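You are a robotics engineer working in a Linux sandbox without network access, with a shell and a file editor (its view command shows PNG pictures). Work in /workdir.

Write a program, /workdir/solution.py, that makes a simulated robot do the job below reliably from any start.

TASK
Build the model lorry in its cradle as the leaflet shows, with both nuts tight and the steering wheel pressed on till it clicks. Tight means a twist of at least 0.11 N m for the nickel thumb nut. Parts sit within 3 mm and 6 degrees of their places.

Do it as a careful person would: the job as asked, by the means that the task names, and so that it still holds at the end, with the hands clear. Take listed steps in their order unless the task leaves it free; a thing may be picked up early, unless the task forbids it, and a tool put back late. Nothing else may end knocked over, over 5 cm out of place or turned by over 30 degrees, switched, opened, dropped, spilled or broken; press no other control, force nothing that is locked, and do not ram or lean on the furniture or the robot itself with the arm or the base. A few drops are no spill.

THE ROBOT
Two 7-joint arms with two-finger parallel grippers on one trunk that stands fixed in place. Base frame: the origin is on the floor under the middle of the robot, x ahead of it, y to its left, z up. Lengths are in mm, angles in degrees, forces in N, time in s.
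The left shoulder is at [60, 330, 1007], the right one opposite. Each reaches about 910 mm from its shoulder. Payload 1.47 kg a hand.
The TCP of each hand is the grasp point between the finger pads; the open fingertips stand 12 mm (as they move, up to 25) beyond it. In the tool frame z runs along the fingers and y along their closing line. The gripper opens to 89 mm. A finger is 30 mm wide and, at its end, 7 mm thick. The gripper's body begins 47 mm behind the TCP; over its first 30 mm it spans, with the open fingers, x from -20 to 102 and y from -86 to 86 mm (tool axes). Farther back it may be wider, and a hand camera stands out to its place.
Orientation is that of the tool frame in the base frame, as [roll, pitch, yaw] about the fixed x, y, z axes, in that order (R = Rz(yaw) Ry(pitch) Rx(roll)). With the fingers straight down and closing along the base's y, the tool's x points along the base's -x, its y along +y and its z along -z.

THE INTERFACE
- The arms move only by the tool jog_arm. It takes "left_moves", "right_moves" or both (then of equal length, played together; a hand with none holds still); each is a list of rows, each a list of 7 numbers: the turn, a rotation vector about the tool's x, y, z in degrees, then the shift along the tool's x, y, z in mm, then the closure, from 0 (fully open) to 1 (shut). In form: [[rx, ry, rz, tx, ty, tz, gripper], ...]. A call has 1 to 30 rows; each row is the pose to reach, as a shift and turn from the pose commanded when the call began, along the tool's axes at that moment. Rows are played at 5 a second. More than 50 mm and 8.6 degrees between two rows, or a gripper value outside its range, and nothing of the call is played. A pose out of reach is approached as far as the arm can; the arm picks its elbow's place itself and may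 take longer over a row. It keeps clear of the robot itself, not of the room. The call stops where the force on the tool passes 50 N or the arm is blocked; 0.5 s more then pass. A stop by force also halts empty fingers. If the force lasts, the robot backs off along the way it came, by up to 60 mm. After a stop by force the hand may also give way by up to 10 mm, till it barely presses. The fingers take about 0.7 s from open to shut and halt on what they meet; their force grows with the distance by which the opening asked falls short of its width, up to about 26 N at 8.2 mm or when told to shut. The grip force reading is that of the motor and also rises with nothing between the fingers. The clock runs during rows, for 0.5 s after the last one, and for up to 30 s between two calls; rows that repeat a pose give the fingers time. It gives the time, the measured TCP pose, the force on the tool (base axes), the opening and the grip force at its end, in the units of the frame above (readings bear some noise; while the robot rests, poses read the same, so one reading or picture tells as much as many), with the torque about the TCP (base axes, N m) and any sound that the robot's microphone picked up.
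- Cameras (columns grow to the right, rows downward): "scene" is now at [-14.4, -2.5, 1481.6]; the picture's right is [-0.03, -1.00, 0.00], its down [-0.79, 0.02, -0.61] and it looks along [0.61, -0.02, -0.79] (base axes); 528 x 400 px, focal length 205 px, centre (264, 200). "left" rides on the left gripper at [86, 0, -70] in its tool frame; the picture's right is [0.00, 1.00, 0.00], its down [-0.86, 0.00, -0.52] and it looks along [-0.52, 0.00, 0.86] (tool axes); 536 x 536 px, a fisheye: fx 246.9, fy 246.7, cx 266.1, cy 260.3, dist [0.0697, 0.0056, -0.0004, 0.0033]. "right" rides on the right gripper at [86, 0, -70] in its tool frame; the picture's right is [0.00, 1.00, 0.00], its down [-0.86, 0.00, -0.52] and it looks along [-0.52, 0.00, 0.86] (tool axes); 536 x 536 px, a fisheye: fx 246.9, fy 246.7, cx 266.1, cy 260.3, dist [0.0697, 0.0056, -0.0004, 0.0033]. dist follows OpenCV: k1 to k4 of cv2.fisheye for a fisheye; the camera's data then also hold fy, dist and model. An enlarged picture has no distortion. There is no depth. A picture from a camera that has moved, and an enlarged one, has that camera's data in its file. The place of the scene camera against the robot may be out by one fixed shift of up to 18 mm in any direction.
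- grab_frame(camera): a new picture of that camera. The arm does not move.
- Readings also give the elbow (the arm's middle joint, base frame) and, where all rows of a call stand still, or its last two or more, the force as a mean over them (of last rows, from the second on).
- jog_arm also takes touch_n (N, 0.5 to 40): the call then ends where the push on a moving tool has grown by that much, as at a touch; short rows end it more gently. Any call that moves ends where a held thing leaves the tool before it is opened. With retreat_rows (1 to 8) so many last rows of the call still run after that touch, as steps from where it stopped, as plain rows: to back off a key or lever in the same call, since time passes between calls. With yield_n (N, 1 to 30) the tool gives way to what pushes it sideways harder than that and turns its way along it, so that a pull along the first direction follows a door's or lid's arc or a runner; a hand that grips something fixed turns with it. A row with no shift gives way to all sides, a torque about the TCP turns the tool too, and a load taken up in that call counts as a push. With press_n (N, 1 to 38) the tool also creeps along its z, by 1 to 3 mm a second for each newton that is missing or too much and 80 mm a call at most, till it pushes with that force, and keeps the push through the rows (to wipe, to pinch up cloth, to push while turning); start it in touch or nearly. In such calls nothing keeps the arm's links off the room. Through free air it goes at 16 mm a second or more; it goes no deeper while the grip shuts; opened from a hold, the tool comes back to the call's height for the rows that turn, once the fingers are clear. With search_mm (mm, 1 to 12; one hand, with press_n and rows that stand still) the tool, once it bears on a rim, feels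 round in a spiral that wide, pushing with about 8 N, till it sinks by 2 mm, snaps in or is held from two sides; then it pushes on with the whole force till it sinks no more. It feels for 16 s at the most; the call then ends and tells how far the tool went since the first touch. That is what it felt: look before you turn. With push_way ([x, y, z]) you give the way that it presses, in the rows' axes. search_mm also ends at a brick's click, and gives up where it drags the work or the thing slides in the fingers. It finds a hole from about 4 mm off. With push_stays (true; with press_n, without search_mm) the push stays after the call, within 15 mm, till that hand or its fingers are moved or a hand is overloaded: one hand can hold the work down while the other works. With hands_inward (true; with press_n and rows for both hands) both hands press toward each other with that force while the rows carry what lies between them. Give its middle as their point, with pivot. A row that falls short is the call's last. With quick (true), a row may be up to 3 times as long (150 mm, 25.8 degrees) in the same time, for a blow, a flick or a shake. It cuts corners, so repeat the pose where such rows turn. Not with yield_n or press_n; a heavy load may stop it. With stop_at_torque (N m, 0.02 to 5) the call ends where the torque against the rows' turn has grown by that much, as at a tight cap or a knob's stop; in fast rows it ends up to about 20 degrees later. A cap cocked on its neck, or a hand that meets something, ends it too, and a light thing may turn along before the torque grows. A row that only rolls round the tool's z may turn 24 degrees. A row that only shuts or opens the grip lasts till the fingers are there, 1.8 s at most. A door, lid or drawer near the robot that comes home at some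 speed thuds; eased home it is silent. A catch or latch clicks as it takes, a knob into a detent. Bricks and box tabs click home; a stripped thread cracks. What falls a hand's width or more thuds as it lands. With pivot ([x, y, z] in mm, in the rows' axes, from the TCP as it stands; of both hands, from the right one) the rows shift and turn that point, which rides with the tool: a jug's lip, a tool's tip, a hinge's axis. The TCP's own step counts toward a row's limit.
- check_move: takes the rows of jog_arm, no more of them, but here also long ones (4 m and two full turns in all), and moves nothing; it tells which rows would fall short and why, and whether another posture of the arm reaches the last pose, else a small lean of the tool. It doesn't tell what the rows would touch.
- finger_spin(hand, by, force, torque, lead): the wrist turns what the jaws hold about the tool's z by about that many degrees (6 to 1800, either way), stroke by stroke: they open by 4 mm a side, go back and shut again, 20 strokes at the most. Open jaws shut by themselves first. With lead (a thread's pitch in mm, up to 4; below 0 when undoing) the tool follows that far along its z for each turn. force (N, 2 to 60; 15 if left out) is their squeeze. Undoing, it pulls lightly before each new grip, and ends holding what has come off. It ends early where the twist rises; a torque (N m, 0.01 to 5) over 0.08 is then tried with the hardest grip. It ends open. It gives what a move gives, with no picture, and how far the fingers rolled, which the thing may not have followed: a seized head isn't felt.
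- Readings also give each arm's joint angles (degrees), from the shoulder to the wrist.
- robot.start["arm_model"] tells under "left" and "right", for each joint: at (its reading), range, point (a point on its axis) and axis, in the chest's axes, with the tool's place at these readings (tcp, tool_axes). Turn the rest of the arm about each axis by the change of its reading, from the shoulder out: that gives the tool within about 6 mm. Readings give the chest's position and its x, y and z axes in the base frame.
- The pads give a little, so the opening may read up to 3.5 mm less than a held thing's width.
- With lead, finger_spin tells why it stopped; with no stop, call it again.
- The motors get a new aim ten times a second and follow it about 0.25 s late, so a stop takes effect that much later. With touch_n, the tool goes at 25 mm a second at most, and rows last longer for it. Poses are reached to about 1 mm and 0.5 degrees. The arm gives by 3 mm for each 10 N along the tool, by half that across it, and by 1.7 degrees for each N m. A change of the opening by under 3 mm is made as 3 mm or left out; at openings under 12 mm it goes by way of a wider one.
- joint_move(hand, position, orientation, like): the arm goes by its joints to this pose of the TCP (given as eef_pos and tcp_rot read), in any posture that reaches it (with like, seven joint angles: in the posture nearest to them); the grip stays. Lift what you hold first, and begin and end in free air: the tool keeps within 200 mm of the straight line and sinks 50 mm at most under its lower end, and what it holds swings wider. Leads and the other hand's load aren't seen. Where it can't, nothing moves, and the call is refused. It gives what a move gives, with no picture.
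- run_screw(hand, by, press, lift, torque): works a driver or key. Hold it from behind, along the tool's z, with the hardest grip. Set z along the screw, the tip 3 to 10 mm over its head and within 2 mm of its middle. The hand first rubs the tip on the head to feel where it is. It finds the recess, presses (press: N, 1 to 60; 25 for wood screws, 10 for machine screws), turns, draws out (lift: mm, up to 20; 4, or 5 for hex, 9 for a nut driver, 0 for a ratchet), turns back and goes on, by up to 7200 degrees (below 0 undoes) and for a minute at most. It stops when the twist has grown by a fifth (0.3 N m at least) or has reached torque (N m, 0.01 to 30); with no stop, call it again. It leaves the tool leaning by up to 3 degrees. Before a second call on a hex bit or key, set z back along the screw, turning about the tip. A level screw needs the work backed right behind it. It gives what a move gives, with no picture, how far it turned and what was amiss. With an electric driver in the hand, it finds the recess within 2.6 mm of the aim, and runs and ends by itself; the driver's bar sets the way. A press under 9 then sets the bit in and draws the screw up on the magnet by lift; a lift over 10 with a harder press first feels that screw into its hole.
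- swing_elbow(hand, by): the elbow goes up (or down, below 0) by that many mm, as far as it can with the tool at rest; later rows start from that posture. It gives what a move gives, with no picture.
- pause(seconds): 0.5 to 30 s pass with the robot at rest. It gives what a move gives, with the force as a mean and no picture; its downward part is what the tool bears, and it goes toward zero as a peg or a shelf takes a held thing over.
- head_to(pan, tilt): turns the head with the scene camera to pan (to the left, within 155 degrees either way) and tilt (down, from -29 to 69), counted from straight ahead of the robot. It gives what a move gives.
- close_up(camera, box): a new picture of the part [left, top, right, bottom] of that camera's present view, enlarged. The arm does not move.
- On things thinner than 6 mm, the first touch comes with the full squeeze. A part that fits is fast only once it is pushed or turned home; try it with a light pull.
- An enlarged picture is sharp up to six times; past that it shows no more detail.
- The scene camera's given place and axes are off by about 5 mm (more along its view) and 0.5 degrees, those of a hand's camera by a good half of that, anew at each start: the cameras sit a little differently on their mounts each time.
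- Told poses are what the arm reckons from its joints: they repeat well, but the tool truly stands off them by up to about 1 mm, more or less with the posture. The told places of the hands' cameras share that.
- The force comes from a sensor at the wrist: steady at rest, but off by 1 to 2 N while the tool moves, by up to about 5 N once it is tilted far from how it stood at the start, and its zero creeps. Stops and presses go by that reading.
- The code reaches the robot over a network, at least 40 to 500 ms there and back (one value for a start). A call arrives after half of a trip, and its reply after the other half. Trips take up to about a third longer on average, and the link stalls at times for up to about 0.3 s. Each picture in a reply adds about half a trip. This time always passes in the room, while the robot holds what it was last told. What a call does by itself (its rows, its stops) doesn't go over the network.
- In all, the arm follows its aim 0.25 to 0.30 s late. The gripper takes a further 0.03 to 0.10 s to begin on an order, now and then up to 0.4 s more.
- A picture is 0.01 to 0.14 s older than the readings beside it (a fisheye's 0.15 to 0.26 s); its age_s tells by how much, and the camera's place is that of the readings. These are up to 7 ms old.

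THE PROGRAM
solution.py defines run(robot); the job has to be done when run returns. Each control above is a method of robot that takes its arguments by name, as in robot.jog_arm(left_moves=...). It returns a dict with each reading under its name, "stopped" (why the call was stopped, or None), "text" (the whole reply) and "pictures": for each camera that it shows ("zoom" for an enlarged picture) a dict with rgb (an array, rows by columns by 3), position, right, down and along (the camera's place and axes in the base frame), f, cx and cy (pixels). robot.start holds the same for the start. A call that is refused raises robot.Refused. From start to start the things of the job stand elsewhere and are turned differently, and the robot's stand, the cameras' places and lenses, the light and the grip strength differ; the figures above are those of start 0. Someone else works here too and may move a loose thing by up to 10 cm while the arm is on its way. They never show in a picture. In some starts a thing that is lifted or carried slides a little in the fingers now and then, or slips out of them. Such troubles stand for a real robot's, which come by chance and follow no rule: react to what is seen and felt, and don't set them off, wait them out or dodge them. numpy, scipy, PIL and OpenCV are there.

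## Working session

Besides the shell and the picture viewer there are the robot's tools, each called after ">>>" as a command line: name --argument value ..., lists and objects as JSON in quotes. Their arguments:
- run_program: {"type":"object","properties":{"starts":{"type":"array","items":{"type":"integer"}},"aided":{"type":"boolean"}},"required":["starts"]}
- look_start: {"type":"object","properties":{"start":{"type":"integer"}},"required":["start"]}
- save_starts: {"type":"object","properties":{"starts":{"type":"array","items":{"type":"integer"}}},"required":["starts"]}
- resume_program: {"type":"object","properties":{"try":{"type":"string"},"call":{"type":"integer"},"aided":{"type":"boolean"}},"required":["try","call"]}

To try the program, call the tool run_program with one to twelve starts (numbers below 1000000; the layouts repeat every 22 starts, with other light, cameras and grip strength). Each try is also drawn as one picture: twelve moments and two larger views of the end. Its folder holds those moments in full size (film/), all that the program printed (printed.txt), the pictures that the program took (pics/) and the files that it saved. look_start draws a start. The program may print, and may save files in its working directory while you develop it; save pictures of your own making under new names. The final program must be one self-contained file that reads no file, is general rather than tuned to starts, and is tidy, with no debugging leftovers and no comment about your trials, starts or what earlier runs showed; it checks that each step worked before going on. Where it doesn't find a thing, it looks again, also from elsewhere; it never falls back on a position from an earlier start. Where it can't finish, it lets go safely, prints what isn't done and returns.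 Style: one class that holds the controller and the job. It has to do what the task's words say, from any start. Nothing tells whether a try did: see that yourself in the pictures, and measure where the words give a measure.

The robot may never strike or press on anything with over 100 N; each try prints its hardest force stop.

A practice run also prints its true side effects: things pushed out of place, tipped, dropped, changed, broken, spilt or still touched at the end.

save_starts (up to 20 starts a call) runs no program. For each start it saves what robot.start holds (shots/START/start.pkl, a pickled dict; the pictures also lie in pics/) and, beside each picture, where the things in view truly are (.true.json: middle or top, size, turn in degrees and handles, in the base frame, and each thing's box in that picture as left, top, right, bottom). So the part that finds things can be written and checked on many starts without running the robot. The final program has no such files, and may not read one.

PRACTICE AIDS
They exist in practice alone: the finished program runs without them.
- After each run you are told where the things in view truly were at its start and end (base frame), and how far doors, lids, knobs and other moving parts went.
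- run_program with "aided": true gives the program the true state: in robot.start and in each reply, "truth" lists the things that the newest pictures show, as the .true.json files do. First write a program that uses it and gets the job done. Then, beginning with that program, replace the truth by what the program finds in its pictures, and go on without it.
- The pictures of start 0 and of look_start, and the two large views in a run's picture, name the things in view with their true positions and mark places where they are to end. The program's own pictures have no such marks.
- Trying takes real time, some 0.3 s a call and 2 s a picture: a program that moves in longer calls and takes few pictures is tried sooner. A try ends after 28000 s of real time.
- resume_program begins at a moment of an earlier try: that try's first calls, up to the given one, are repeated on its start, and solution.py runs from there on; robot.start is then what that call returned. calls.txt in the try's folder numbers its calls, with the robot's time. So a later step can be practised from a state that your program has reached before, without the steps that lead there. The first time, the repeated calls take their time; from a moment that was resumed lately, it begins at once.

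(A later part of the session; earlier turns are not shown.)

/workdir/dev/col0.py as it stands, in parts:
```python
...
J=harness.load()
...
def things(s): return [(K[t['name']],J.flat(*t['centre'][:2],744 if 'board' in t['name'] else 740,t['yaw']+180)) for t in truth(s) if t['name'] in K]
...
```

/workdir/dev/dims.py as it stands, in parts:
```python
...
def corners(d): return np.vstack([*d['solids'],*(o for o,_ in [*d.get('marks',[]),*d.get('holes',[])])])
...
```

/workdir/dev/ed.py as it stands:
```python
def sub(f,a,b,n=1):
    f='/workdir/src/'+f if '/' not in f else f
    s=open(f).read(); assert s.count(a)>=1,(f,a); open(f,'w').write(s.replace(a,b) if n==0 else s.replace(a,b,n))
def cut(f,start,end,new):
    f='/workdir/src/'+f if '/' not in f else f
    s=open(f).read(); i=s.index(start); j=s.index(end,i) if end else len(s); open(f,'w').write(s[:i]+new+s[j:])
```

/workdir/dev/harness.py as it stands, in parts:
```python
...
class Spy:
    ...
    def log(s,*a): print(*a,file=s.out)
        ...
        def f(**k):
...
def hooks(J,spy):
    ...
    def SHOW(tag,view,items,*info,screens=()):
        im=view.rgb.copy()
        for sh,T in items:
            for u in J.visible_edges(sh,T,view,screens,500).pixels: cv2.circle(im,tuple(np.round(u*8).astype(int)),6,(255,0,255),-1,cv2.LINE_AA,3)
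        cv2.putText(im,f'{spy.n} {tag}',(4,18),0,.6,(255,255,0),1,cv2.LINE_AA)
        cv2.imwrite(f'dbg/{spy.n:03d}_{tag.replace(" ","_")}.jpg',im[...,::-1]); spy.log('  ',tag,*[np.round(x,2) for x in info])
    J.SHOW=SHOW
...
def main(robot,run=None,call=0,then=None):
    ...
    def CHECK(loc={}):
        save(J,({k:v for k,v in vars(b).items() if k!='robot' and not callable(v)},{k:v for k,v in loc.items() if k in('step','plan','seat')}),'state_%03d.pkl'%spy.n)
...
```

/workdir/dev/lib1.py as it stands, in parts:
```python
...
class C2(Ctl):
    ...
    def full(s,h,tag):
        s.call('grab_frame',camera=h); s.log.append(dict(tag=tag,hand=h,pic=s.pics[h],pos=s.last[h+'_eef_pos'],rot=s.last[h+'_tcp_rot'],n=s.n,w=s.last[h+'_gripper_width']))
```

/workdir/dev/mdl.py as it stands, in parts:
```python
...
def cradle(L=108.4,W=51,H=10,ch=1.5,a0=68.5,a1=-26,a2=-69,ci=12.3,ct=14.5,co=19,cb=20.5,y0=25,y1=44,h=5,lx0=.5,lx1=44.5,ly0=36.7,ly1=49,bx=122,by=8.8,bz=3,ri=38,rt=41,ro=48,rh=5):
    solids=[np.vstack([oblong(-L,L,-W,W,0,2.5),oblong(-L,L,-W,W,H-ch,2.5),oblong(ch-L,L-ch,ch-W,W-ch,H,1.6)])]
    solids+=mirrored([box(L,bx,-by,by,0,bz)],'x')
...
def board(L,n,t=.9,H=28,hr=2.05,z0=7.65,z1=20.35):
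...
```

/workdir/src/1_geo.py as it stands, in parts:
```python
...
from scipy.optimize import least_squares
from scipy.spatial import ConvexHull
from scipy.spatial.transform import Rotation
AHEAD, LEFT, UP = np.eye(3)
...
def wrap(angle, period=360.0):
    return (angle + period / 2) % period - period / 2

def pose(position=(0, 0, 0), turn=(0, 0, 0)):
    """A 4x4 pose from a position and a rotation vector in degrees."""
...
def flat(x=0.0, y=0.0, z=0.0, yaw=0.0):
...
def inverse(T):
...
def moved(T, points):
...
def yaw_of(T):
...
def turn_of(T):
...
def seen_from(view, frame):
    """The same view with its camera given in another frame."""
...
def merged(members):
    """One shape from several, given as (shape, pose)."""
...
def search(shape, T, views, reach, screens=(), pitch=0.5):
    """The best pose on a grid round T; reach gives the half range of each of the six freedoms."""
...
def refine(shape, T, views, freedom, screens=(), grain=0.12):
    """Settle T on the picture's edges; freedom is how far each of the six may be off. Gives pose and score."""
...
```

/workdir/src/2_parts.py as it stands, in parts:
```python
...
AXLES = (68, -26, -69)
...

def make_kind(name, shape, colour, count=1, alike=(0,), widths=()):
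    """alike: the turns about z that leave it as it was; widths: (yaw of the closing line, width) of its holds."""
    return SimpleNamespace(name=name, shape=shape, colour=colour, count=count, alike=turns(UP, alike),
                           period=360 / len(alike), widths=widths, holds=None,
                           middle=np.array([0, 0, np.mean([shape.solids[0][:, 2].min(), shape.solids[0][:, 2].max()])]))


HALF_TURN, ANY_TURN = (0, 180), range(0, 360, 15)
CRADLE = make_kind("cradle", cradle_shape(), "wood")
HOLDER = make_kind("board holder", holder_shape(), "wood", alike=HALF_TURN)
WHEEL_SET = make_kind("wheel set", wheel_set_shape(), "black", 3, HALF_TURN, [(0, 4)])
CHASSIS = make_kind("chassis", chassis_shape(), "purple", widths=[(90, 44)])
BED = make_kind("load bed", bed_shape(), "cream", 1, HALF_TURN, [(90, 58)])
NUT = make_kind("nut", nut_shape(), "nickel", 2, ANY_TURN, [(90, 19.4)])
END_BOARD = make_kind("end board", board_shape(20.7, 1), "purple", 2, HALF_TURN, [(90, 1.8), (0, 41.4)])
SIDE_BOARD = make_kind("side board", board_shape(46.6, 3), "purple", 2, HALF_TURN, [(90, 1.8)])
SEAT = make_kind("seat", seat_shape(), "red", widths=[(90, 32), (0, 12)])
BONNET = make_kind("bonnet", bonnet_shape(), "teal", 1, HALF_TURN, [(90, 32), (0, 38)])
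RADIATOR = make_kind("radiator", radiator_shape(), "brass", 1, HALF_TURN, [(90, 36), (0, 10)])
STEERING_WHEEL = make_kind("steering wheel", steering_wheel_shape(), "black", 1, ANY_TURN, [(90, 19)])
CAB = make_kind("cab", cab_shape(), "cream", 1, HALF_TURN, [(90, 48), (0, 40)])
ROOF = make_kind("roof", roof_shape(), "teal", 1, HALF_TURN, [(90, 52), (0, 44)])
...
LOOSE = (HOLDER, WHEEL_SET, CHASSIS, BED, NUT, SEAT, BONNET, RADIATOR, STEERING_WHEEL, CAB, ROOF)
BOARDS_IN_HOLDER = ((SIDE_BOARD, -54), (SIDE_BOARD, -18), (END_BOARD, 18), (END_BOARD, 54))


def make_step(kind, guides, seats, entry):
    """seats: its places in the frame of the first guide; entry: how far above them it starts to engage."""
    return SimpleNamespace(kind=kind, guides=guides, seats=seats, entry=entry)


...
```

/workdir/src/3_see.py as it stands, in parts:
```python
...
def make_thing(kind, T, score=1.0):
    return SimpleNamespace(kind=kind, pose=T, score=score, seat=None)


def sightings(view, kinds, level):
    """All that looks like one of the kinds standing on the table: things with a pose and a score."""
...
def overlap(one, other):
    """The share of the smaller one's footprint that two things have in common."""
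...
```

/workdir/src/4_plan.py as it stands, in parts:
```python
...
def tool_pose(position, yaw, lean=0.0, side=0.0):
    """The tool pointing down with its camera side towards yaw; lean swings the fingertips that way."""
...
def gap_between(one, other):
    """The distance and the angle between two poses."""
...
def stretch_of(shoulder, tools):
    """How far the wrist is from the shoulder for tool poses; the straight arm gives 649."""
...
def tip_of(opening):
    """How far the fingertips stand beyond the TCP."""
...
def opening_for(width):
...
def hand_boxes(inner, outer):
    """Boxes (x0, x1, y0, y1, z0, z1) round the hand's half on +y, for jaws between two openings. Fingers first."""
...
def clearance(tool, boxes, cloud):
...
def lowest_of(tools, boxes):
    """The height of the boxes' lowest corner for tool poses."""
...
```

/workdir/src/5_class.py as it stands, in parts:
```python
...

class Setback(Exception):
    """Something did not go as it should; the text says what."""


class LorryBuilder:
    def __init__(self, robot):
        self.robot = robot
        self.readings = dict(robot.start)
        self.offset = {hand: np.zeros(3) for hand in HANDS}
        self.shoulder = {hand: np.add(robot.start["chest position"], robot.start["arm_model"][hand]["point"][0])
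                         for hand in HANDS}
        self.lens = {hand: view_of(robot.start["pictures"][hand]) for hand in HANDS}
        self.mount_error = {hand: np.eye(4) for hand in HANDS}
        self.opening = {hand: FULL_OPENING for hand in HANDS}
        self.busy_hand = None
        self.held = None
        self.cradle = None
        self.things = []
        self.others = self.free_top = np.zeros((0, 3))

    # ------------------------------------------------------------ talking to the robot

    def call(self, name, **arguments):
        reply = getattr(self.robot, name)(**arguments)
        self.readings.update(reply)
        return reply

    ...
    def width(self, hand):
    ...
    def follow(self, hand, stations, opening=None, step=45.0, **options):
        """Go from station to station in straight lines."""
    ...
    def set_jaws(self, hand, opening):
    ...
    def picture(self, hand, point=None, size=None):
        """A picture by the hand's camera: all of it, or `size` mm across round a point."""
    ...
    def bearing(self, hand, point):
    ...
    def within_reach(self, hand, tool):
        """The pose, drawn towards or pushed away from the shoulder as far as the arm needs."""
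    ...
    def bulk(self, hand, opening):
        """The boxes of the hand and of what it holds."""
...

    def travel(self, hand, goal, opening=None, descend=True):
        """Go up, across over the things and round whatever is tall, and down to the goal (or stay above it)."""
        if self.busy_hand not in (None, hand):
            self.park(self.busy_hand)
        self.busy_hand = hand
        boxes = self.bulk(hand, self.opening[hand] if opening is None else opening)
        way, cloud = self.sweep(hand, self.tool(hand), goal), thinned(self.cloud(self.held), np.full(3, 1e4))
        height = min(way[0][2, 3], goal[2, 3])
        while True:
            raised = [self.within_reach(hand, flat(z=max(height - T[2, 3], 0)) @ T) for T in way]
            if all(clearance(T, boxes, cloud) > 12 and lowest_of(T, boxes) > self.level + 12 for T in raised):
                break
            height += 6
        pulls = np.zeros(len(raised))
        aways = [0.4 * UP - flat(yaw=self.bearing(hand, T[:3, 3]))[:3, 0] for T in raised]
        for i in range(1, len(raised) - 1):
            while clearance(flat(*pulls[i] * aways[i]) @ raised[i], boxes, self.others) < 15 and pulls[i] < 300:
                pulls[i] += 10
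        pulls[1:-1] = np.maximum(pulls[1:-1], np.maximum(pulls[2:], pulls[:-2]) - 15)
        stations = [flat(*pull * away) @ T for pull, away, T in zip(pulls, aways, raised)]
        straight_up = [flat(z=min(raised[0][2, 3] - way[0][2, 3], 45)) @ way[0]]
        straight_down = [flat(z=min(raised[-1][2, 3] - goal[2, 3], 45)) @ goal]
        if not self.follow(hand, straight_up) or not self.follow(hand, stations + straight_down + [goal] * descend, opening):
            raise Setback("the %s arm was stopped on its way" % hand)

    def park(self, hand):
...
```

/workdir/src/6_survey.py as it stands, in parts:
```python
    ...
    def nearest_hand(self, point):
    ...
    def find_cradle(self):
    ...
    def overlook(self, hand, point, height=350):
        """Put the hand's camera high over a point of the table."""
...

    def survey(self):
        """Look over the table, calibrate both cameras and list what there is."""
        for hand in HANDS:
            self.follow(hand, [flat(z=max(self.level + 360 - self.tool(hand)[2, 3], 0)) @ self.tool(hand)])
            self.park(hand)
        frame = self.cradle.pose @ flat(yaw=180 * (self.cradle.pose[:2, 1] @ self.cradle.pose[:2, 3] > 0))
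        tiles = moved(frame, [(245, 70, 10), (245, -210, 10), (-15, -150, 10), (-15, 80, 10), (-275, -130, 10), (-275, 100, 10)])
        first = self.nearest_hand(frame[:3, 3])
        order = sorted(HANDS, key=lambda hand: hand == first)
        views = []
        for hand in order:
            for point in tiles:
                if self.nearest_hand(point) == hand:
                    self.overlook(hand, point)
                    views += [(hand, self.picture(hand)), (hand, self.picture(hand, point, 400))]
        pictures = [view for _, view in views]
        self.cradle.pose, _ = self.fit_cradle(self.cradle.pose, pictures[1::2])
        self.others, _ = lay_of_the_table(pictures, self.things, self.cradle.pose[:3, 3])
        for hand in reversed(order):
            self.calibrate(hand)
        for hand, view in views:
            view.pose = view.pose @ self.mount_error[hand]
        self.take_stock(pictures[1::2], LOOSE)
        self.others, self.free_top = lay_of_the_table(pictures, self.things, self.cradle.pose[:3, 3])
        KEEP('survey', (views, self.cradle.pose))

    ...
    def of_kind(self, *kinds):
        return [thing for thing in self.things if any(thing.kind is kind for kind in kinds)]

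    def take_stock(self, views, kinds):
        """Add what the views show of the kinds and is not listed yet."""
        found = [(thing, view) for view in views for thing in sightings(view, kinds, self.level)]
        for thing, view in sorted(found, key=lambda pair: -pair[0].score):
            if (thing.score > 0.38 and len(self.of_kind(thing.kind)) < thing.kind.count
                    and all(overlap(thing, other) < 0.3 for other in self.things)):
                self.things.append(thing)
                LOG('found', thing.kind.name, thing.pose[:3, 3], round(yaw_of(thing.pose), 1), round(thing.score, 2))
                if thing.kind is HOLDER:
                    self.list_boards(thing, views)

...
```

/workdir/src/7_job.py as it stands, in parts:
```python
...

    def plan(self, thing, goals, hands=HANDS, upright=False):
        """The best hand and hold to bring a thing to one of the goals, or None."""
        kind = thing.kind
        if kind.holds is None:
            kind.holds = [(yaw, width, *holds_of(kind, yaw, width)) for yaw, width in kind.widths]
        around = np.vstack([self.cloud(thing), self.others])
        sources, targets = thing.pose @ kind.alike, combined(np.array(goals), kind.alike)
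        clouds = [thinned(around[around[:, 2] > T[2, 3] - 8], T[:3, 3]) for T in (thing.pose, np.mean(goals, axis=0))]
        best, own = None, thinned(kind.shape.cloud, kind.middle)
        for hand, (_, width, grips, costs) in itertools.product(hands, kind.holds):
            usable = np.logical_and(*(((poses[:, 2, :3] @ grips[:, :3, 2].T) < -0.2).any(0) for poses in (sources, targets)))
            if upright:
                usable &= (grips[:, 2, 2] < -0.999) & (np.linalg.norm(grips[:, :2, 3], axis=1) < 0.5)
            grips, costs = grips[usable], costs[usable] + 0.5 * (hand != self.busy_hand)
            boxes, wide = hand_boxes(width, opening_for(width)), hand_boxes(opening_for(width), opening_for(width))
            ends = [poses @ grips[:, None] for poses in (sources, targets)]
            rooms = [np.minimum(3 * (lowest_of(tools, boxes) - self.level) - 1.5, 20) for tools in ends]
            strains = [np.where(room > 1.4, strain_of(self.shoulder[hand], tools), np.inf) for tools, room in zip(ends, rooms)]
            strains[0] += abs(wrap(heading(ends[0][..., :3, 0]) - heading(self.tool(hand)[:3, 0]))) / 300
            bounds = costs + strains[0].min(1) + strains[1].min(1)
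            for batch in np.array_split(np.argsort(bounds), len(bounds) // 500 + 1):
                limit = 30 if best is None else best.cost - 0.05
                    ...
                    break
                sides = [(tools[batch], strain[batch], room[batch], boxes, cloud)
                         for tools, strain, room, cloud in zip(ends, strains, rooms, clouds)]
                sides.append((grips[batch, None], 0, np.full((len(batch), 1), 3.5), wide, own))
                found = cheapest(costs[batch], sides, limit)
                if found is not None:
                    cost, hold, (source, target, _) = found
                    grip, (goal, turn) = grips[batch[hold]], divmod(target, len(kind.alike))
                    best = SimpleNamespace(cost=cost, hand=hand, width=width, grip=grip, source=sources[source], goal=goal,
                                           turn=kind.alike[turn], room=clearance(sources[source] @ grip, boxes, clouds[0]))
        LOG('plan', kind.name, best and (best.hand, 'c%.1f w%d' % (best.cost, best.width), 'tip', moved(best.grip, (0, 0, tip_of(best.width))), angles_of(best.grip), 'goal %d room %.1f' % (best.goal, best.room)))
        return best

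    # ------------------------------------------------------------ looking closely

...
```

View /workdir/m1.png

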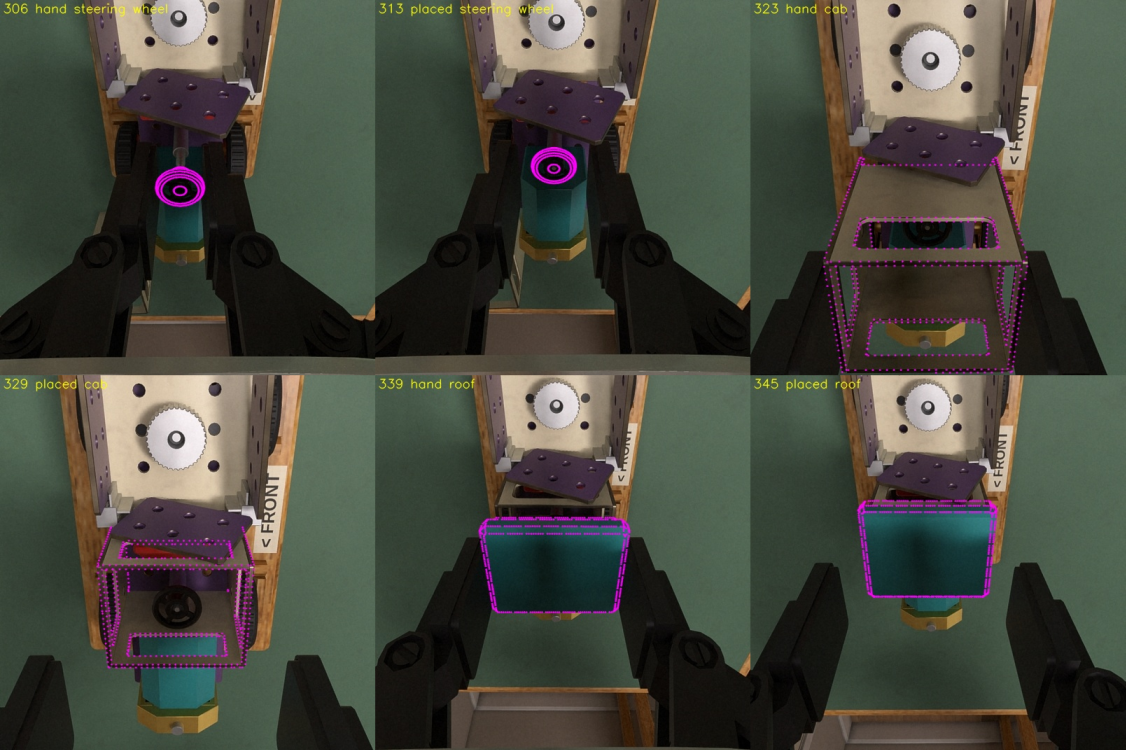

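```bash
cd /workdir && cp -r src src_v1 && python3 - <<'E'
import sys; sys.path.insert(0,'dev')
from ed import sub,cut
# ---- parts: steps get a rest height and a force limit
cut('2_parts.py','def make_step(',None,'''def make_step(kind, guides, seats, entry, rest=0.0):
    """seats: its places in the first guide's frame; entry, rest: how far above them it engages, and stands till fastened."""
    return SimpleNamespace(kind=kind, guides=guides, seats=seats, entry=entry, rest=rest)


FRONT = (CHASSIS, BED, SEAT, BONNET, RADIATOR, STEERING_WHEEL)
LEAFLET = (
    make_step(WHEEL_SET, (CRADLE,), [flat(x, 0, 10) for x in AXLES], 7),
    make_step(CHASSIS, (CRADLE, WHEEL_SET), [flat(0, 0, 22)], 10),
    make_step(BED, FRONT, [flat(-48, 0, 23)], 19),
    make_step(NUT, (BED,), [flat(x, 0, 10) for x in (-26, 26)], 10, rest=5.3),
    make_step(END_BOARD, (BED,), [flat(x, 0, 10, 90) for x in (-52.15, 52.15)], 16),
    make_step(SIDE_BOARD, (BED,), [flat(0, y, 10) for y in (-26.2, 26.2)], 16),
    make_step(SEAT, FRONT, [flat(19, 0, 23)], 9),
    make_step(BONNET, FRONT, [flat(70, 0, 23)], 9),
    make_step(RADIATOR, FRONT, [flat(95, 0, 23)], 31),
    make_step(STEERING_WHEEL, FRONT, [flat(38, 0, 45)], 9, rest=2),
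    make_step(CAB, FRONT, [flat(29.9, 0, 17)], 31),
    make_step(ROOF, (CAB,), [flat(0, 0, 50)], 8),
)
''')
sub('3_see.py','score=score, seat=None)','score=score, seat=None, done=False, home=None)')
sub('1_geo.py','from scipy.spatial import ConvexHull','from scipy.spatial import ConvexHull, cKDTree')
sub('5_class.py','''        self.things = []
''','''        self.things = []
        self.last_seen = None
        self.false_leads = []
''')
sub('5_class.py','''    def travel(self''','''    def raised_clear(self, hand, tool):
        """The pose, raised till the hand and its load are clear of all things."""
        boxes, cloud = self.bulk(hand, self.opening[hand]), self.cloud(self.held)
        while clearance(self.within_reach(hand, tool), boxes, cloud) < 13:
            tool = flat(z=4) @ tool
        return self.within_reach(hand, tool)

    def travel(self''')
# ---- survey
sub('6_survey.py','''    def survey(self):''','''    def tiles(self):
        """Points of the table from above which the whole work place is seen."""
        frame = self.cradle.pose @ flat(yaw=180 * (self.cradle.pose[:2, 1] @ self.cradle.pose[:2, 3] > 0))
        return moved(frame, [(245, 70, 10), (245, -210, 10), (-15, -150, 10), (-15, 80, 10), (-275, -130, 10), (-275, 100, 10)])

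    def survey(self):''')
cut('6_survey.py','''        frame = self.cradle.pose @ flat(yaw=180 * (self.cradle.pose[:2, 1] @ self.cradle.pose[:2, 3] > 0))
        tiles =''','        order =','''        first = self.nearest_hand(self.cradle.pose[:3, 3])
''')
sub('6_survey.py','for point in tiles:','for point in self.tiles():')
cut('6_survey.py','    def take_stock(',None,'''    def missing(self, kind):
        return kind.count - len(self.of_kind(kind))

    def take_stock(self, views, kinds):
        """Add what the views show of the kinds and is not listed yet."""
        found = [thing for view in views for thing in sightings(view, kinds, self.level)]
        for thing, lead in itertools.product(found, self.false_leads):
            thing.score -= 0.08 * (lead.kind is thing.kind and gap_between(lead.pose, thing.pose)[0] < 15)
        for thing in sorted(found, key=lambda thing: -thing.score):
            if thing.score > 0.38 and self.missing(thing.kind) and all(overlap(thing, other) < 0.3 for other in self.things):
                self.things.append(thing)
                LOG('found', thing.kind.name, thing.pose[:3, 3], round(yaw_of(thing.pose), 1), round(thing.score, 2))
                if thing.kind is HOLDER:
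                    self.list_boards(thing, views)

    def list_boards(self, holder, views):
        """Find which way round the holder stands, and which of its slots are full."""
        def score(kind, T):
            return sum(refine(kind.shape, T, [view], (1.5, 1.5, 1.5, 0, 0, 1), grain=0.4)[1] for view in views)

        ways = []
        for way in holder.pose @ HOLDER.alike:
            slots = [make_thing(kind, way @ flat(0, y, 4), score(kind, way @ flat(0, y, 4))) for kind, y in BOARDS_IN_HOLDER]
            slots.sort(key=lambda board: -board.score)
            ways.append([board for kind in BOARDS for board in [b for b in slots if b.kind is kind][:self.missing(kind)]])
        LOG('holder ways', [[round(b.score, 2) for b in boards] for boards in ways])
        self.things += max(ways, key=lambda boards: sum(board.score for board in boards))

    def forget(self, thing):
        """Strike a thing that is not where it was thought to be off the list."""
        self.last_seen = thing.pose[:3, 3]
        self.false_leads.append(thing)
        self.things = [other for other in self.things if other is not thing]

    def look_for(self, kind):
        """Search for a missing thing: where it was last seen, then all over the table."""
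        if kind in BOARDS:
            self.things = [thing for thing in self.things if thing.seat is not None or thing.kind not in (HOLDER, *BOARDS)]
        start = self.cradle.pose[:3, 3] if self.last_seen is None else np.r_[self.last_seen[:2], self.level]
        for point in [start, *sorted(self.tiles(), key=lambda tile: np.linalg.norm(tile - start))]:
            hand = self.nearest_hand(point)
            self.overlook(hand, point, 300)
            self.take_stock([self.picture(hand, point, 360)], [HOLDER if kind in BOARDS else kind])
            if not self.missing(kind):
                return
        if all(thing.seat is not None for thing in self.of_kind(kind)):
            raise Setback("a %s was not found" % kind.name)
''')
sub('2_parts.py','BOARDS_IN_HOLDER =','BOARDS = (END_BOARD, SIDE_BOARD)\nBOARDS_IN_HOLDER =')
sub('6_survey.py','if any(thing.kind is kind for kind in kinds)]','if thing.kind in kinds]')

# ---- job
sub('7_job.py','''    def plan(self, thing, goals, hands=HANDS, upright=False):
        """The best hand and hold to bring a thing to one of the goals, or None."""
        kind = thing.kind
''','''    def plan(self, thing, goals, start=None):
        """The best hand and hold to bring a thing from where it is (or from start) to one of the goals, or None."""
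        kind, start = thing.kind, thing.pose if start is None else start
''')
sub('7_job.py','sources, targets = thing.pose @ kind.alike','sources, targets = start @ kind.alike')
sub('7_job.py','for T in (thing.pose, np.mean(goals, axis=0))]','for T in (start, np.mean(goals, axis=0))]')
sub('7_job.py','itertools.product(hands, kind.holds)','itertools.product(HANDS, kind.holds)')
cut('7_job.py','            if upright:','            grips, costs = grips[usable]','')
cut('7_job.py','                    best = SimpleNamespace(cost','        LOG(','''                    best = SimpleNamespace(
                        thing=thing, cost=cost, hand=hand, width=width, grip=grip, source=sources[source], goals=goals, goal=goal,
                        turn=kind.alike[turn], room=clearance(sources[source] @ grip, boxes, clouds[0]))
''')
cut('7_job.py','''    # ------------------------------------------------------------ looking closely''',None,'''    def free_spots(self, thing, near):
        """Places of the table with room for the thing, the handiest first."""
        radius = np.linalg.norm(thing.kind.shape.corners[:, :2], axis=1).max()
        room = cKDTree(np.vstack([self.cloud(thing), self.others])[:, :2]).query(self.free_top[:, :2])[0] - radius
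        reach = np.linalg.norm(self.free_top[:, :2] - self.shoulder[self.nearest_hand(near)][:2], axis=1)
        costs = np.linalg.norm(self.free_top - near, axis=1) + abs(reach - 500) - 4 * np.minimum(room, 55)
        spots = []
        for spot in self.free_top[np.argsort(costs)][room[np.argsort(costs)] > 15]:
            if len(spots) < 10 and all(np.linalg.norm(spot - other) > 70 for other in spots):
                spots.append(spot)
        return spots

    def plan_stopover(self, thing, goals):
        """A plan to stand the thing on a free spot from which another hold takes it to one of the goals, or None."""
        for spot in self.free_spots(thing, (thing.pose[:3, 3] + goals[0][:3, 3]) / 2):
            stands = [flat(*spot, yaw) for yaw in np.arange(0, thing.kind.period, 45)]
            onward = [self.plan(thing, goals, T) for T in stands]
            least = min((plan.cost for plan in onward if plan), default=0)
            stands = [T for T, plan in zip(stands, onward) if plan and plan.cost < least + 2]
            plan = self.plan(thing, stands) if stands else None
            if plan is not None:
                return plan
        return None

    # ------------------------------------------------------------ looking closely

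    def screens(self, near, *without):
        """The things round a pose that may hide what is being fitted."""
        return [(thing.kind.shape, thing.pose) for thing in self.things
                if not any(thing is other for other in (self.held, *without)) and gap_between(thing.pose, near)[0] < 180]

    def refit(self, thing, view, reach, turn=6):
        """Correct the place and heading of a thing; gives the fit's score."""
        shape, screens = thing.kind.shape, self.screens(thing.pose, thing)
        turn *= thing.kind.period > 90
        fits = []
        for way in HALF_TURN if thing.kind.period == 360 else (0,):
            T, _ = search(shape, thing.pose @ flat(yaw=way), [view], (reach, reach, 1, 0, 0, turn), screens, 0.3 + reach / 12)
            T, _ = refine(shape, T, [view], (2, 2, 0.5, 0, 0, turn / 2), screens, 0.3)
            fits.append(refine(shape, T, [view], (1, 1, 0.3, 0, 0, turn / 4), screens, 0.15))
        T, score = max(fits, key=lambda fit: fit[1])
        SHOW('refit ' + thing.kind.name, view, [(shape, T)], [f[1] for f in fits], T[:3, 3] - thing.pose[:3, 3], wrap(yaw_of(T) - yaw_of(thing.pose)))
        if score > SEEN:
            thing.pose = T
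        return score

    def look_in_hand(self, view):
        """Correct where the held thing sits in the fingers, in case it has slid."""
        thing, close = self.held, [seen_from(view, view.tool)]
        shape, before = thing.kind.shape, inverse(thing.grip)
        fits = []
        for reaches, play in (([(2, 0, 0, 0, 0, 0)], 0.3), ([(8, 0, 8, 0, 12, 0), (3, 0, 3, 0, 6, 0)], 2)):
            T = before
            for reach in reaches:
                T, _ = search(shape, T, close, reach, pitch=0.2 + reach[0] / 12)
            T, _ = refine(shape, T, close, (1.5, 0.3, play, 0.05, play, 0.05), grain=0.2)
            fits.append(refine(shape, T, close, (1, 0.3, 0.7 * play, 0.05, 0.7 * play, 0.05), grain=0.12))
        T, score = fits[int(fits[1][1] > fits[0][1] + 0.05)]
        SHOW('hand ' + thing.kind.name, close[0], [(shape, T)], [f[1] for f in fits], (T - before)[:3, 3], turn_of(T @ thing.grip))
        if score < 0.25:
            raise Setback("the %s is not seen in the fingers" % thing.kind.name)
        thing.grip, thing.pose = inverse(T), view.tool @ T
        view.screens.append((shape, thing.pose))

    def guides_of(self, step):
        return [thing for kind in step.guides for thing in self.of_kind(kind) if thing.done or kind is CRADLE]

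    def seat_pose(self, step, seat):
        return self.guides_of(step)[0].pose @ seat

    def look_at_lorry(self, step, views):
        """Correct the pose of all that is built from the step's guides."""
        guides = self.guides_of(step)
        frame = guides[0].pose
        shape = merged([(thing.kind.shape, inverse(frame) @ thing.pose) for thing in guides])
        screens = self.screens(frame, *guides)
        T, _ = search(shape, frame, views, (3, 3, 1, 0, 0, 1.5), screens)
        T, _ = refine(shape, T, views, (1.5, 1.5, 1, 0, 0, 1), screens, 0.2)
        T, score = refine(shape, T, views, (1, 1, 0.5, 0.1, 0.1, 0.5), screens, 0.12)
        SHOW('lorry', views[-1], [(shape, T)], score, (T - frame)[:3, 3], turn_of(T @ inverse(frame)), screens=screens)
        if score > 0.25:
            shift = flat(*T[:3, 3], yaw_of(T)) @ inverse(frame)
            for thing in self.things:
                if thing.seat is not None or thing is guides[0]:
                    thing.pose = shift @ thing.pose

    def check_seated(self, step, thing, seat, hand, height=0.0):
        """Look whether a thing sits on its seat, at most that height over it; where not, it counts as loose again."""
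        shape, view = thing.kind.shape, self.picture(hand, moved(thing.pose, thing.kind.middle), 150)
        self.look_at_lorry(step, [view])
        goal, screens = self.seat_pose(step, seat), self.screens(thing.pose, thing)
        fits = []
        for guess in (goal, thing.pose, flat(z=3) @ goal, flat(z=6) @ goal):
            T, _ = refine(shape, guess, [view], (1.5, 1.5, 1.5, 1.5, 1.5, 1.5), screens, 0.3)
            fits.append(refine(shape, T, [view], (1, 1, 1, 1, 1, 1), screens, 0.15))
        T, score = max(fits[0], *((T, score - 0.03) for T, score in fits[1:]), key=lambda fit: fit[1])
        error = min(inverse(goal) @ T @ thing.kind.alike, key=lambda offset: np.linalg.norm(turn_of(offset)))
        shifts = moved(error, shape.corners) - shape.corners
        aside, rise = np.linalg.norm(shifts[:, :2].mean(0)), shifts[:, 2].max()
        SHOW('placed ' + thing.kind.name, view, [(shape, T)], [f[1] for f in fits], error[:3, 3], turn_of(error), aside, rise, screens=screens)
        thing.pose, thing.seat = T, None
        if score < SEEN:
            self.forget(thing)
            raise Setback("the %s is not seen on its seat" % thing.kind.name)
        if aside > 2.2 or rise > height + 1.8:
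            raise Setback("the %s does not sit right" % thing.kind.name)
        thing.pose, thing.seat = flat(*T[:2, 3], goal[2, 3], yaw_of(T)), seat

    # ------------------------------------------------------------ picking and placing

    def pick(self, plan):
        """Look at the plan's thing from close by and take it; gives the plan as it was carried out."""
        thing = plan.thing
        for _ in range(3):
            hand, aim = plan.hand, plan.source @ plan.grip
            top = moved(thing.pose, thing.kind.shape.corners)[:, 2].max()
            lift = top + 8 - lowest_of(aim, hand_boxes(plan.width, plan.width))
            self.travel(hand, flat(z=min(lift, 45)) @ aim, min(max(plan.width + 24, 50), FULL_OPENING), descend=False)
            size = np.linalg.norm(np.ptp(thing.kind.shape.corners, axis=0))
            if self.refit(thing, self.picture(hand, moved(thing.pose, thing.kind.middle), min(size + 40, 190)), 6) < SEEN:
                self.forget(thing)
                raise Setback("the %s is not where it was" % thing.kind.name)
            plan = self.plan(thing, plan.goals)
            if plan is None:
                raise Setback("no hold suits the " + thing.kind.name)
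            if plan.hand == hand and np.less(gap_between(aim, plan.source @ plan.grip), (25, 25)).all():
                break
        else:
            raise Setback("no hold was settled on for the " + thing.kind.name)
        aim = plan.source @ plan.grip
        opening = min(opening_for(plan.width) + np.clip(plan.room - 3, 0, 6), FULL_OPENING)
        self.follow(hand, [flat(z=self.tool(hand)[2, 3] - aim[2, 3]) @ aim] * 2, opening)
        if not self.follow(hand, [flat(z=6) @ aim], touch_n=3) or not self.follow(hand, [aim], step=3, touch_n=3):
            raise Setback("the fingers met something beside the " + thing.kind.name)
        self.set_jaws(hand, 0)
        if not -4 < self.width(hand) - plan.width < 2.5:
            self.set_jaws(hand, opening)
            raise Setback("the fingers missed the " + thing.kind.name)
        shift = (inverse(self.tool(hand)) @ plan.source - inverse(plan.grip))[:3, 3]
        LOG('grasp', shift, turn_of(inverse(self.tool(hand)) @ plan.source @ plan.grip), self.width(hand))
        thing.grip, self.held = plan.grip @ flat(-shift[0], 0, -shift[2]), thing
        if thing.home is None:
            thing.home = plan.source
        return plan

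    def load(self, hand):
        """The steady upward force and the tilting torque on a hand at rest."""
        return np.r_[self.readings[hand + "_mean force"][2], self.readings[hand + "_ft_torque"][:2]]

    def descend(self, hand, height, unloaded):
        """Go straight down to a height, easing past light catches; gives the way that is left and the push there."""
        push = 0
        for turn in range(24):
            tool = self.tool(hand)
            if tool[2, 3] < height + 0.6:
                break
            if turn % 4 == 0:
                self.follow(hand, [flat(z=height - tool[2, 3]) @ tool], step=1, touch_n=2)
                continue
            self.play(hand, [flat(z=-1) @ tool] * 3)
            push, *torque = self.load(hand) - unloaded
            LOG('step', round(self.tool(hand)[2, 3] - height, 1), round(push, 1), np.round(torque, 2))
            if push > 3 or np.linalg.norm(torque) > 0.13:
                break
        return self.tool(hand)[2, 3] - height, push

    def lower(self, hand, goal):
        """Feel the way down to a pose, trying a step to each side where it catches; gives the way that is left."""
        unloaded, offset = self.load(hand), (goal - self.tool(hand))[:2, 3]
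        sides = sorted(itertools.product(range(-2, 3), repeat=2), key=lambda side: np.linalg.norm(side - offset))
        here, tried, least = (0, 0), [], np.inf
        for _ in range(16):
            left, push = self.descend(hand, goal[2, 3], unloaded)
            if left < least - 0.7:
                least, tried = left, []
            tried.append(here)
            untried = [side for side in sides[:4 if least < 2 else 7] if side not in tried]
            if left < 0.9 or not untried:
                break
            self.play(hand, [flat(*np.subtract(untried[0], here), 1 + max(push, 0) / 2.5) @ self.tool(hand)] * 2)
            here = untried[0]
            LOG('side', here, round(left, 1))
        return left

    def release(self, hand, clear):
        """Open the jaws a little and draw the hand up."""
        thing, self.held = self.held, None
        thing.pose = self.tool(hand) @ inverse(thing.grip)
        self.set_jaws(hand, opening_for(self.width(hand) + 0.3))
        self.follow(hand, [flat(z=clear) @ self.tool(hand)])

    def set_down(self, hand, place):
        """Stand the held thing at a place on the table."""
        thing = self.held
        self.travel(hand, flat(z=15) @ place @ thing.grip)
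        self.look_in_hand(self.picture(hand, moved(flat(z=15) @ place, thing.kind.middle), 150))
        self.follow(hand, [flat(z=12) @ place @ thing.grip])
        self.lower(hand, place @ thing.grip)
        self.release(hand, 30)
        thing.pose = thing.home = place

    def insert(self, step, plan, seat):
        """Bring the held thing over its seat by sight and lower it there; gives the way that is left."""
        hand, thing = plan.hand, self.held

        def aim(height):
            return flat(z=height) @ self.seat_pose(step, seat) @ plan.turn @ thing.grip

        def look():
            views.append(self.picture(hand, moved(flat(z=step.entry / 2) @ self.seat_pose(step, seat), thing.kind.middle), 160))
            self.look_in_hand(views[-1])
            self.look_at_lorry(step, views)
            LOG('error', (aim(0) - views[-1].tool)[:2, 3], turn_of(aim(0) @ inverse(views[-1].tool)))

        views = []
        back = -45 * flat(yaw=yaw_of(aim(0)))[:3, 0]
        self.travel(hand, self.raised_clear(hand, flat(*back) @ aim(step.entry + 5)))
        look()
        self.travel(hand, aim(step.entry + 5))
        for _ in range(3):
            look()
            self.follow(hand, [aim(step.entry + 3)])
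            if np.less(gap_between(aim(step.entry + 4), views[-1].tool), (3.5, 2)).all():
                break
        if abs(aim(0) - self.tool(hand))[:2, 3].max() > 0.6:
            self.follow(hand, [aim(step.entry + 3)])
        LOG('hover', (aim(0) - self.tool(hand))[:2, 3], turn_of(aim(0) @ inverse(self.tool(hand))))
        CHECK(locals())
        left = self.lower(hand, aim(step.rest + 0.3))
        LOG('down', round(left, 1), (self.tool(hand) - aim(0))[:3, 3])
        return left

    def place(self, step, plan, seat):
        hand, thing = plan.hand, self.held
        for _ in range(3):
            if self.insert(step, plan, seat) < 2:
                break
            self.follow(hand, [flat(z=step.entry + 5) @ self.tool(hand)])
        else:
            raise Setback("the %s does not go onto its seat" % thing.kind.name)
        if thing.kind is STEERING_WHEEL:
            self.press_on(hand)
        self.release(hand, step.entry + 15)
        self.check_seated(step, thing, seat, hand, step.rest)
        thing.done = thing.kind is not NUT

    # ------------------------------------------------------------ fastening

    def press_on(self, hand):
        """Press the held steering wheel down till it clicks."""
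        down = (-UP @ self.tool(hand)[:3, :3]).tolist()
        for force in (20, 27, 34):
            self.play(hand, [self.tool(hand)] * 10, press_n=force, push_way=down)
            LOG('press', force, self.readings.get("heard"))
            if "snap" in self.readings.get("heard", ""):
                return
        raise Setback("the steering wheel does not click")

    def roll(self, hand, angle, opening, step=22.0, sink=0, **options):
        """Set the jaws, then turn the hand about its own axis; tells whether it went all the way."""
        self.opening[hand] = opening
        rows = [[0, 0, float(turn), 0, 0, sink * (turn != 0), 1 - opening / FULL_OPENING]
                for turn in np.linspace(0, angle, int(abs(angle) / step) + 2).tolist()]
        return not self.call("jog_arm", **{hand + "_moves": rows}, **options)["stopped"]

    def screw_down(self, step, nut):
        """Run a nut that stands on its stud down stroke by stroke, and tighten it."""
        hand = min(HANDS, key=lambda hand: stretch_of(self.shoulder[hand], tool_pose(nut.pose[:3, 3], 0)))
        sense = 1 if hand == "right" else -1

        def aim(height, yaw):
            return tool_pose(self.seat_pose(step, nut.seat)[:3, 3] + (tip_of(20) + 2.5 + height) * UP, yaw)

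        def centre(yaw):
            self.follow(hand, [aim(0, yaw)], touch_n=3)

        def wrist():
            return sense * self.readings[hand + "_joint angles"][6]

        def twist():
            return self.readings[hand + "_ft_torque"][2]

        yaw = self.bearing(hand, nut.pose[:3, 3]) + 130
        self.travel(hand, aim(25, yaw), 26)
        self.look_at_lorry(step, [self.picture(hand, nut.pose[:3, 3], 150)])
        self.follow(hand, [aim(20, yaw)])
        if not self.follow(hand, [aim(0, yaw)], step=3, touch_n=3):
            raise Setback("the fingers met something beside a nut")
        for _ in range(14):
            seated = not self.roll(hand, max(140 - wrist(), 30), 0, sink=1, stop_at_torque=0.06)
            gripped = self.width(hand) > 15
            self.roll(hand, -140 - wrist(), 25)
            self.follow(hand, [aim(0, yaw_of(self.tool(hand)))])
            if not gripped:
                break
            if seated:
                slack = twist()
                self.roll(hand, 84, 0, step=3, stop_at_torque=0.16)
                LOG('twist', twist() - slack)
                nut.done = twist() - slack > 0.14
                self.set_jaws(hand, 25)
                if nut.done:
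                    break
        self.follow(hand, [flat(z=25) @ self.tool(hand)])
        tight, nut.done = nut.done, False
        self.check_seated(step, nut, nut.seat, hand, 0 if tight else step.rest)
        nut.done = tight

    # ------------------------------------------------------------ the job

    def advance(self, step):
        """Do the next thing that a step of the leaflet needs."""
        for thing in self.of_kind(step.kind):
            if thing.seat is not None and not thing.done:
                return self.screw_down(step, thing)
        if self.missing(step.kind):
            self.look_for(step.kind)
        seats = [seat for seat in step.seats if not any(seat is thing.seat for thing in self.things)]
        goals = [self.seat_pose(step, seat) for seat in seats]
        loose = [thing for thing in self.of_kind(step.kind) if thing.seat is None]
        plans = list(filter(None, (self.plan(thing, goals) for thing in loose)))
        if plans:
            plan = self.pick(min(plans, key=lambda plan: plan.cost))
            return self.place(step, plan, seats[plan.goal])
        plan = self.plan_stopover(loose[0], goals)
        if plan is None:
            raise Setback("no hold suits the " + step.kind.name)
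        plan = self.pick(plan)
        return self.set_down(plan.hand, plan.goals[plan.goal] @ plan.turn)

    def recover(self):
        """After a setback: put back what is still held, and get the hand up."""
        hand, thing = self.busy_hand, self.held
        if thing is not None and self.width(hand) > 1.0:
            self.set_down(hand, thing.home)
        elif thing is not None:
            thing.pose, self.held = self.tool(hand) @ inverse(thing.grip), None
            self.forget(thing)
        if hand is not None:
            self.follow(hand, [self.within_reach(hand, flat(z=40) @ self.tool(hand))])

    def undone(self, step):
        return len(step.seats) - sum(thing.done for thing in self.of_kind(step.kind))

    def carry_out(self, step):
        for _ in range(3 * len(step.seats) + 5):
            if not self.undone(step):
                return
            CHECK()
            try:
                self.advance(step)
            except Setback as setback:
                print("Setback: %s." % setback)
                LOG('SETBACK', setback)
                self.recover()
        if self.undone(step):
            raise Setback("the %s could not be fitted" % step.kind.name)

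    def run(self):
        self.find_cradle()
        self.survey()
        for step in LEAFLET:
            self.carry_out(step)
        self.park(self.busy_hand)
        LOG('FINISHED')
''')
sub('5_class.py','''        self.readings.update(reply)
''','''        self.readings.update({"heard": "", **reply})
''')
sub('5_class.py','''class Setback(''','''SEEN = 0.33  # the least score of a close fit that counts as seeing a thing


class Setback(''')
# kinds compare by identity
sub('2_parts.py','''def make_kind(name, shape, colour, count=1, alike=(0,), widths=()):
    """alike: the turns about z that leave it as it was; widths: (yaw of the closing line, width) of its holds."""
    return SimpleNamespace(name''','''def make_kind(name, shape, colour, count=1, alike=(0,), widths=()):
    """alike: the turns about z that leave it as it was; widths: (yaw of the closing line, width) of its holds."""
    return SimpleNamespace(name''')
sub('/workdir/dev/harness.py',"spy.log('  ',tag,*[np.round(x,2) for x in info])","spy.log('  ',tag,*[np.round(x,2) for x in info]); pickle.dump((view,[T for _,T in items]),open(f'dbg/{spy.n:03d}_{tag.replace(\" \",\"_\")}.pkl','wb')) if tag[:5]!='lorry' else 0")
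E
cat > solution.py <<'E'
import sys; sys.path.insert(0,'/workdir/dev')
import harness
def run(robot): harness.main(robot)
E
python3 -c "
import sys; sys.path.insert(0,'dev'); import harness; J=harness.load(); print(J.NUT in J.BOARDS, J.END_BOARD in J.BOARDS)"; cat dev/plan0.py; df -h /workdir | tail -1; du -sh runs
```

```text
False True
from col0 import *
import time,types
J.LOG=lambda *a:None
KD={k.name:k for k in list(K.values())+[J.CRADLE,J.HOLDER]}
for s in map(int,sys.argv[1:]):
    th,O,free=pickle.load(open(f'dev/world{s}.pkl','rb')); st=pickle.load(open(f'shots/{s}/start.pkl','rb'))
    b=J.LorryBuilder(types.SimpleNamespace(start=st)); b.things=[J.make_thing(KD[n],T) for n,T in th]; b.cradle=b.things[0]; b.others=O; b.free_top=free; out=[]
    for step in J.LEAFLET:
        for _ in step.seats:
            taken=[t.seat for t in b.of_kind(step.kind)]; seats=[x for x in step.seats if not any(x is o for o in taken)]
            goals=[b.guides_of(step)[0].pose@x for x in seats]; t=[t for t in b.of_kind(step.kind) if t.seat is None][0]
            t0=time.time(); p=b.plan(t,goals,upright=step.kind is J.NUT); dt=time.time()-t0
            g=p.goal if p else 0; t.pose,t.seat=goals[g],seats[g]
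            if p:
                a=J.angles_of(p.grip); tip=J.moved(p.grip,[0,0,J.tip_of(p.width)]); b.busy_hand=p.hand
                out.append('%s %s c%.1f w%d lean%d tip(%d,%d,%.1f) r%d %.1fs'%(t.kind.name[:5],p.hand[0],p.cost,p.width,round(a[1]),*tip,p.room,dt))
            else: out.append(t.kind.name[:5]+' NONE %.1fs'%dt)
    print(s,' | '.join(out))
/dev/vda        252G  2.5G   79G   3% /
906M	runs
```

```bash
cd /workdir && python3 - <<'E'
import sys; sys.path.insert(0,'dev')
from ed import sub,cut
cut('7_job.py','        def centre(yaw):','        def wrist():','')
E
rm -rf runs/00[1-9]_*
```

```text
(no output)
```

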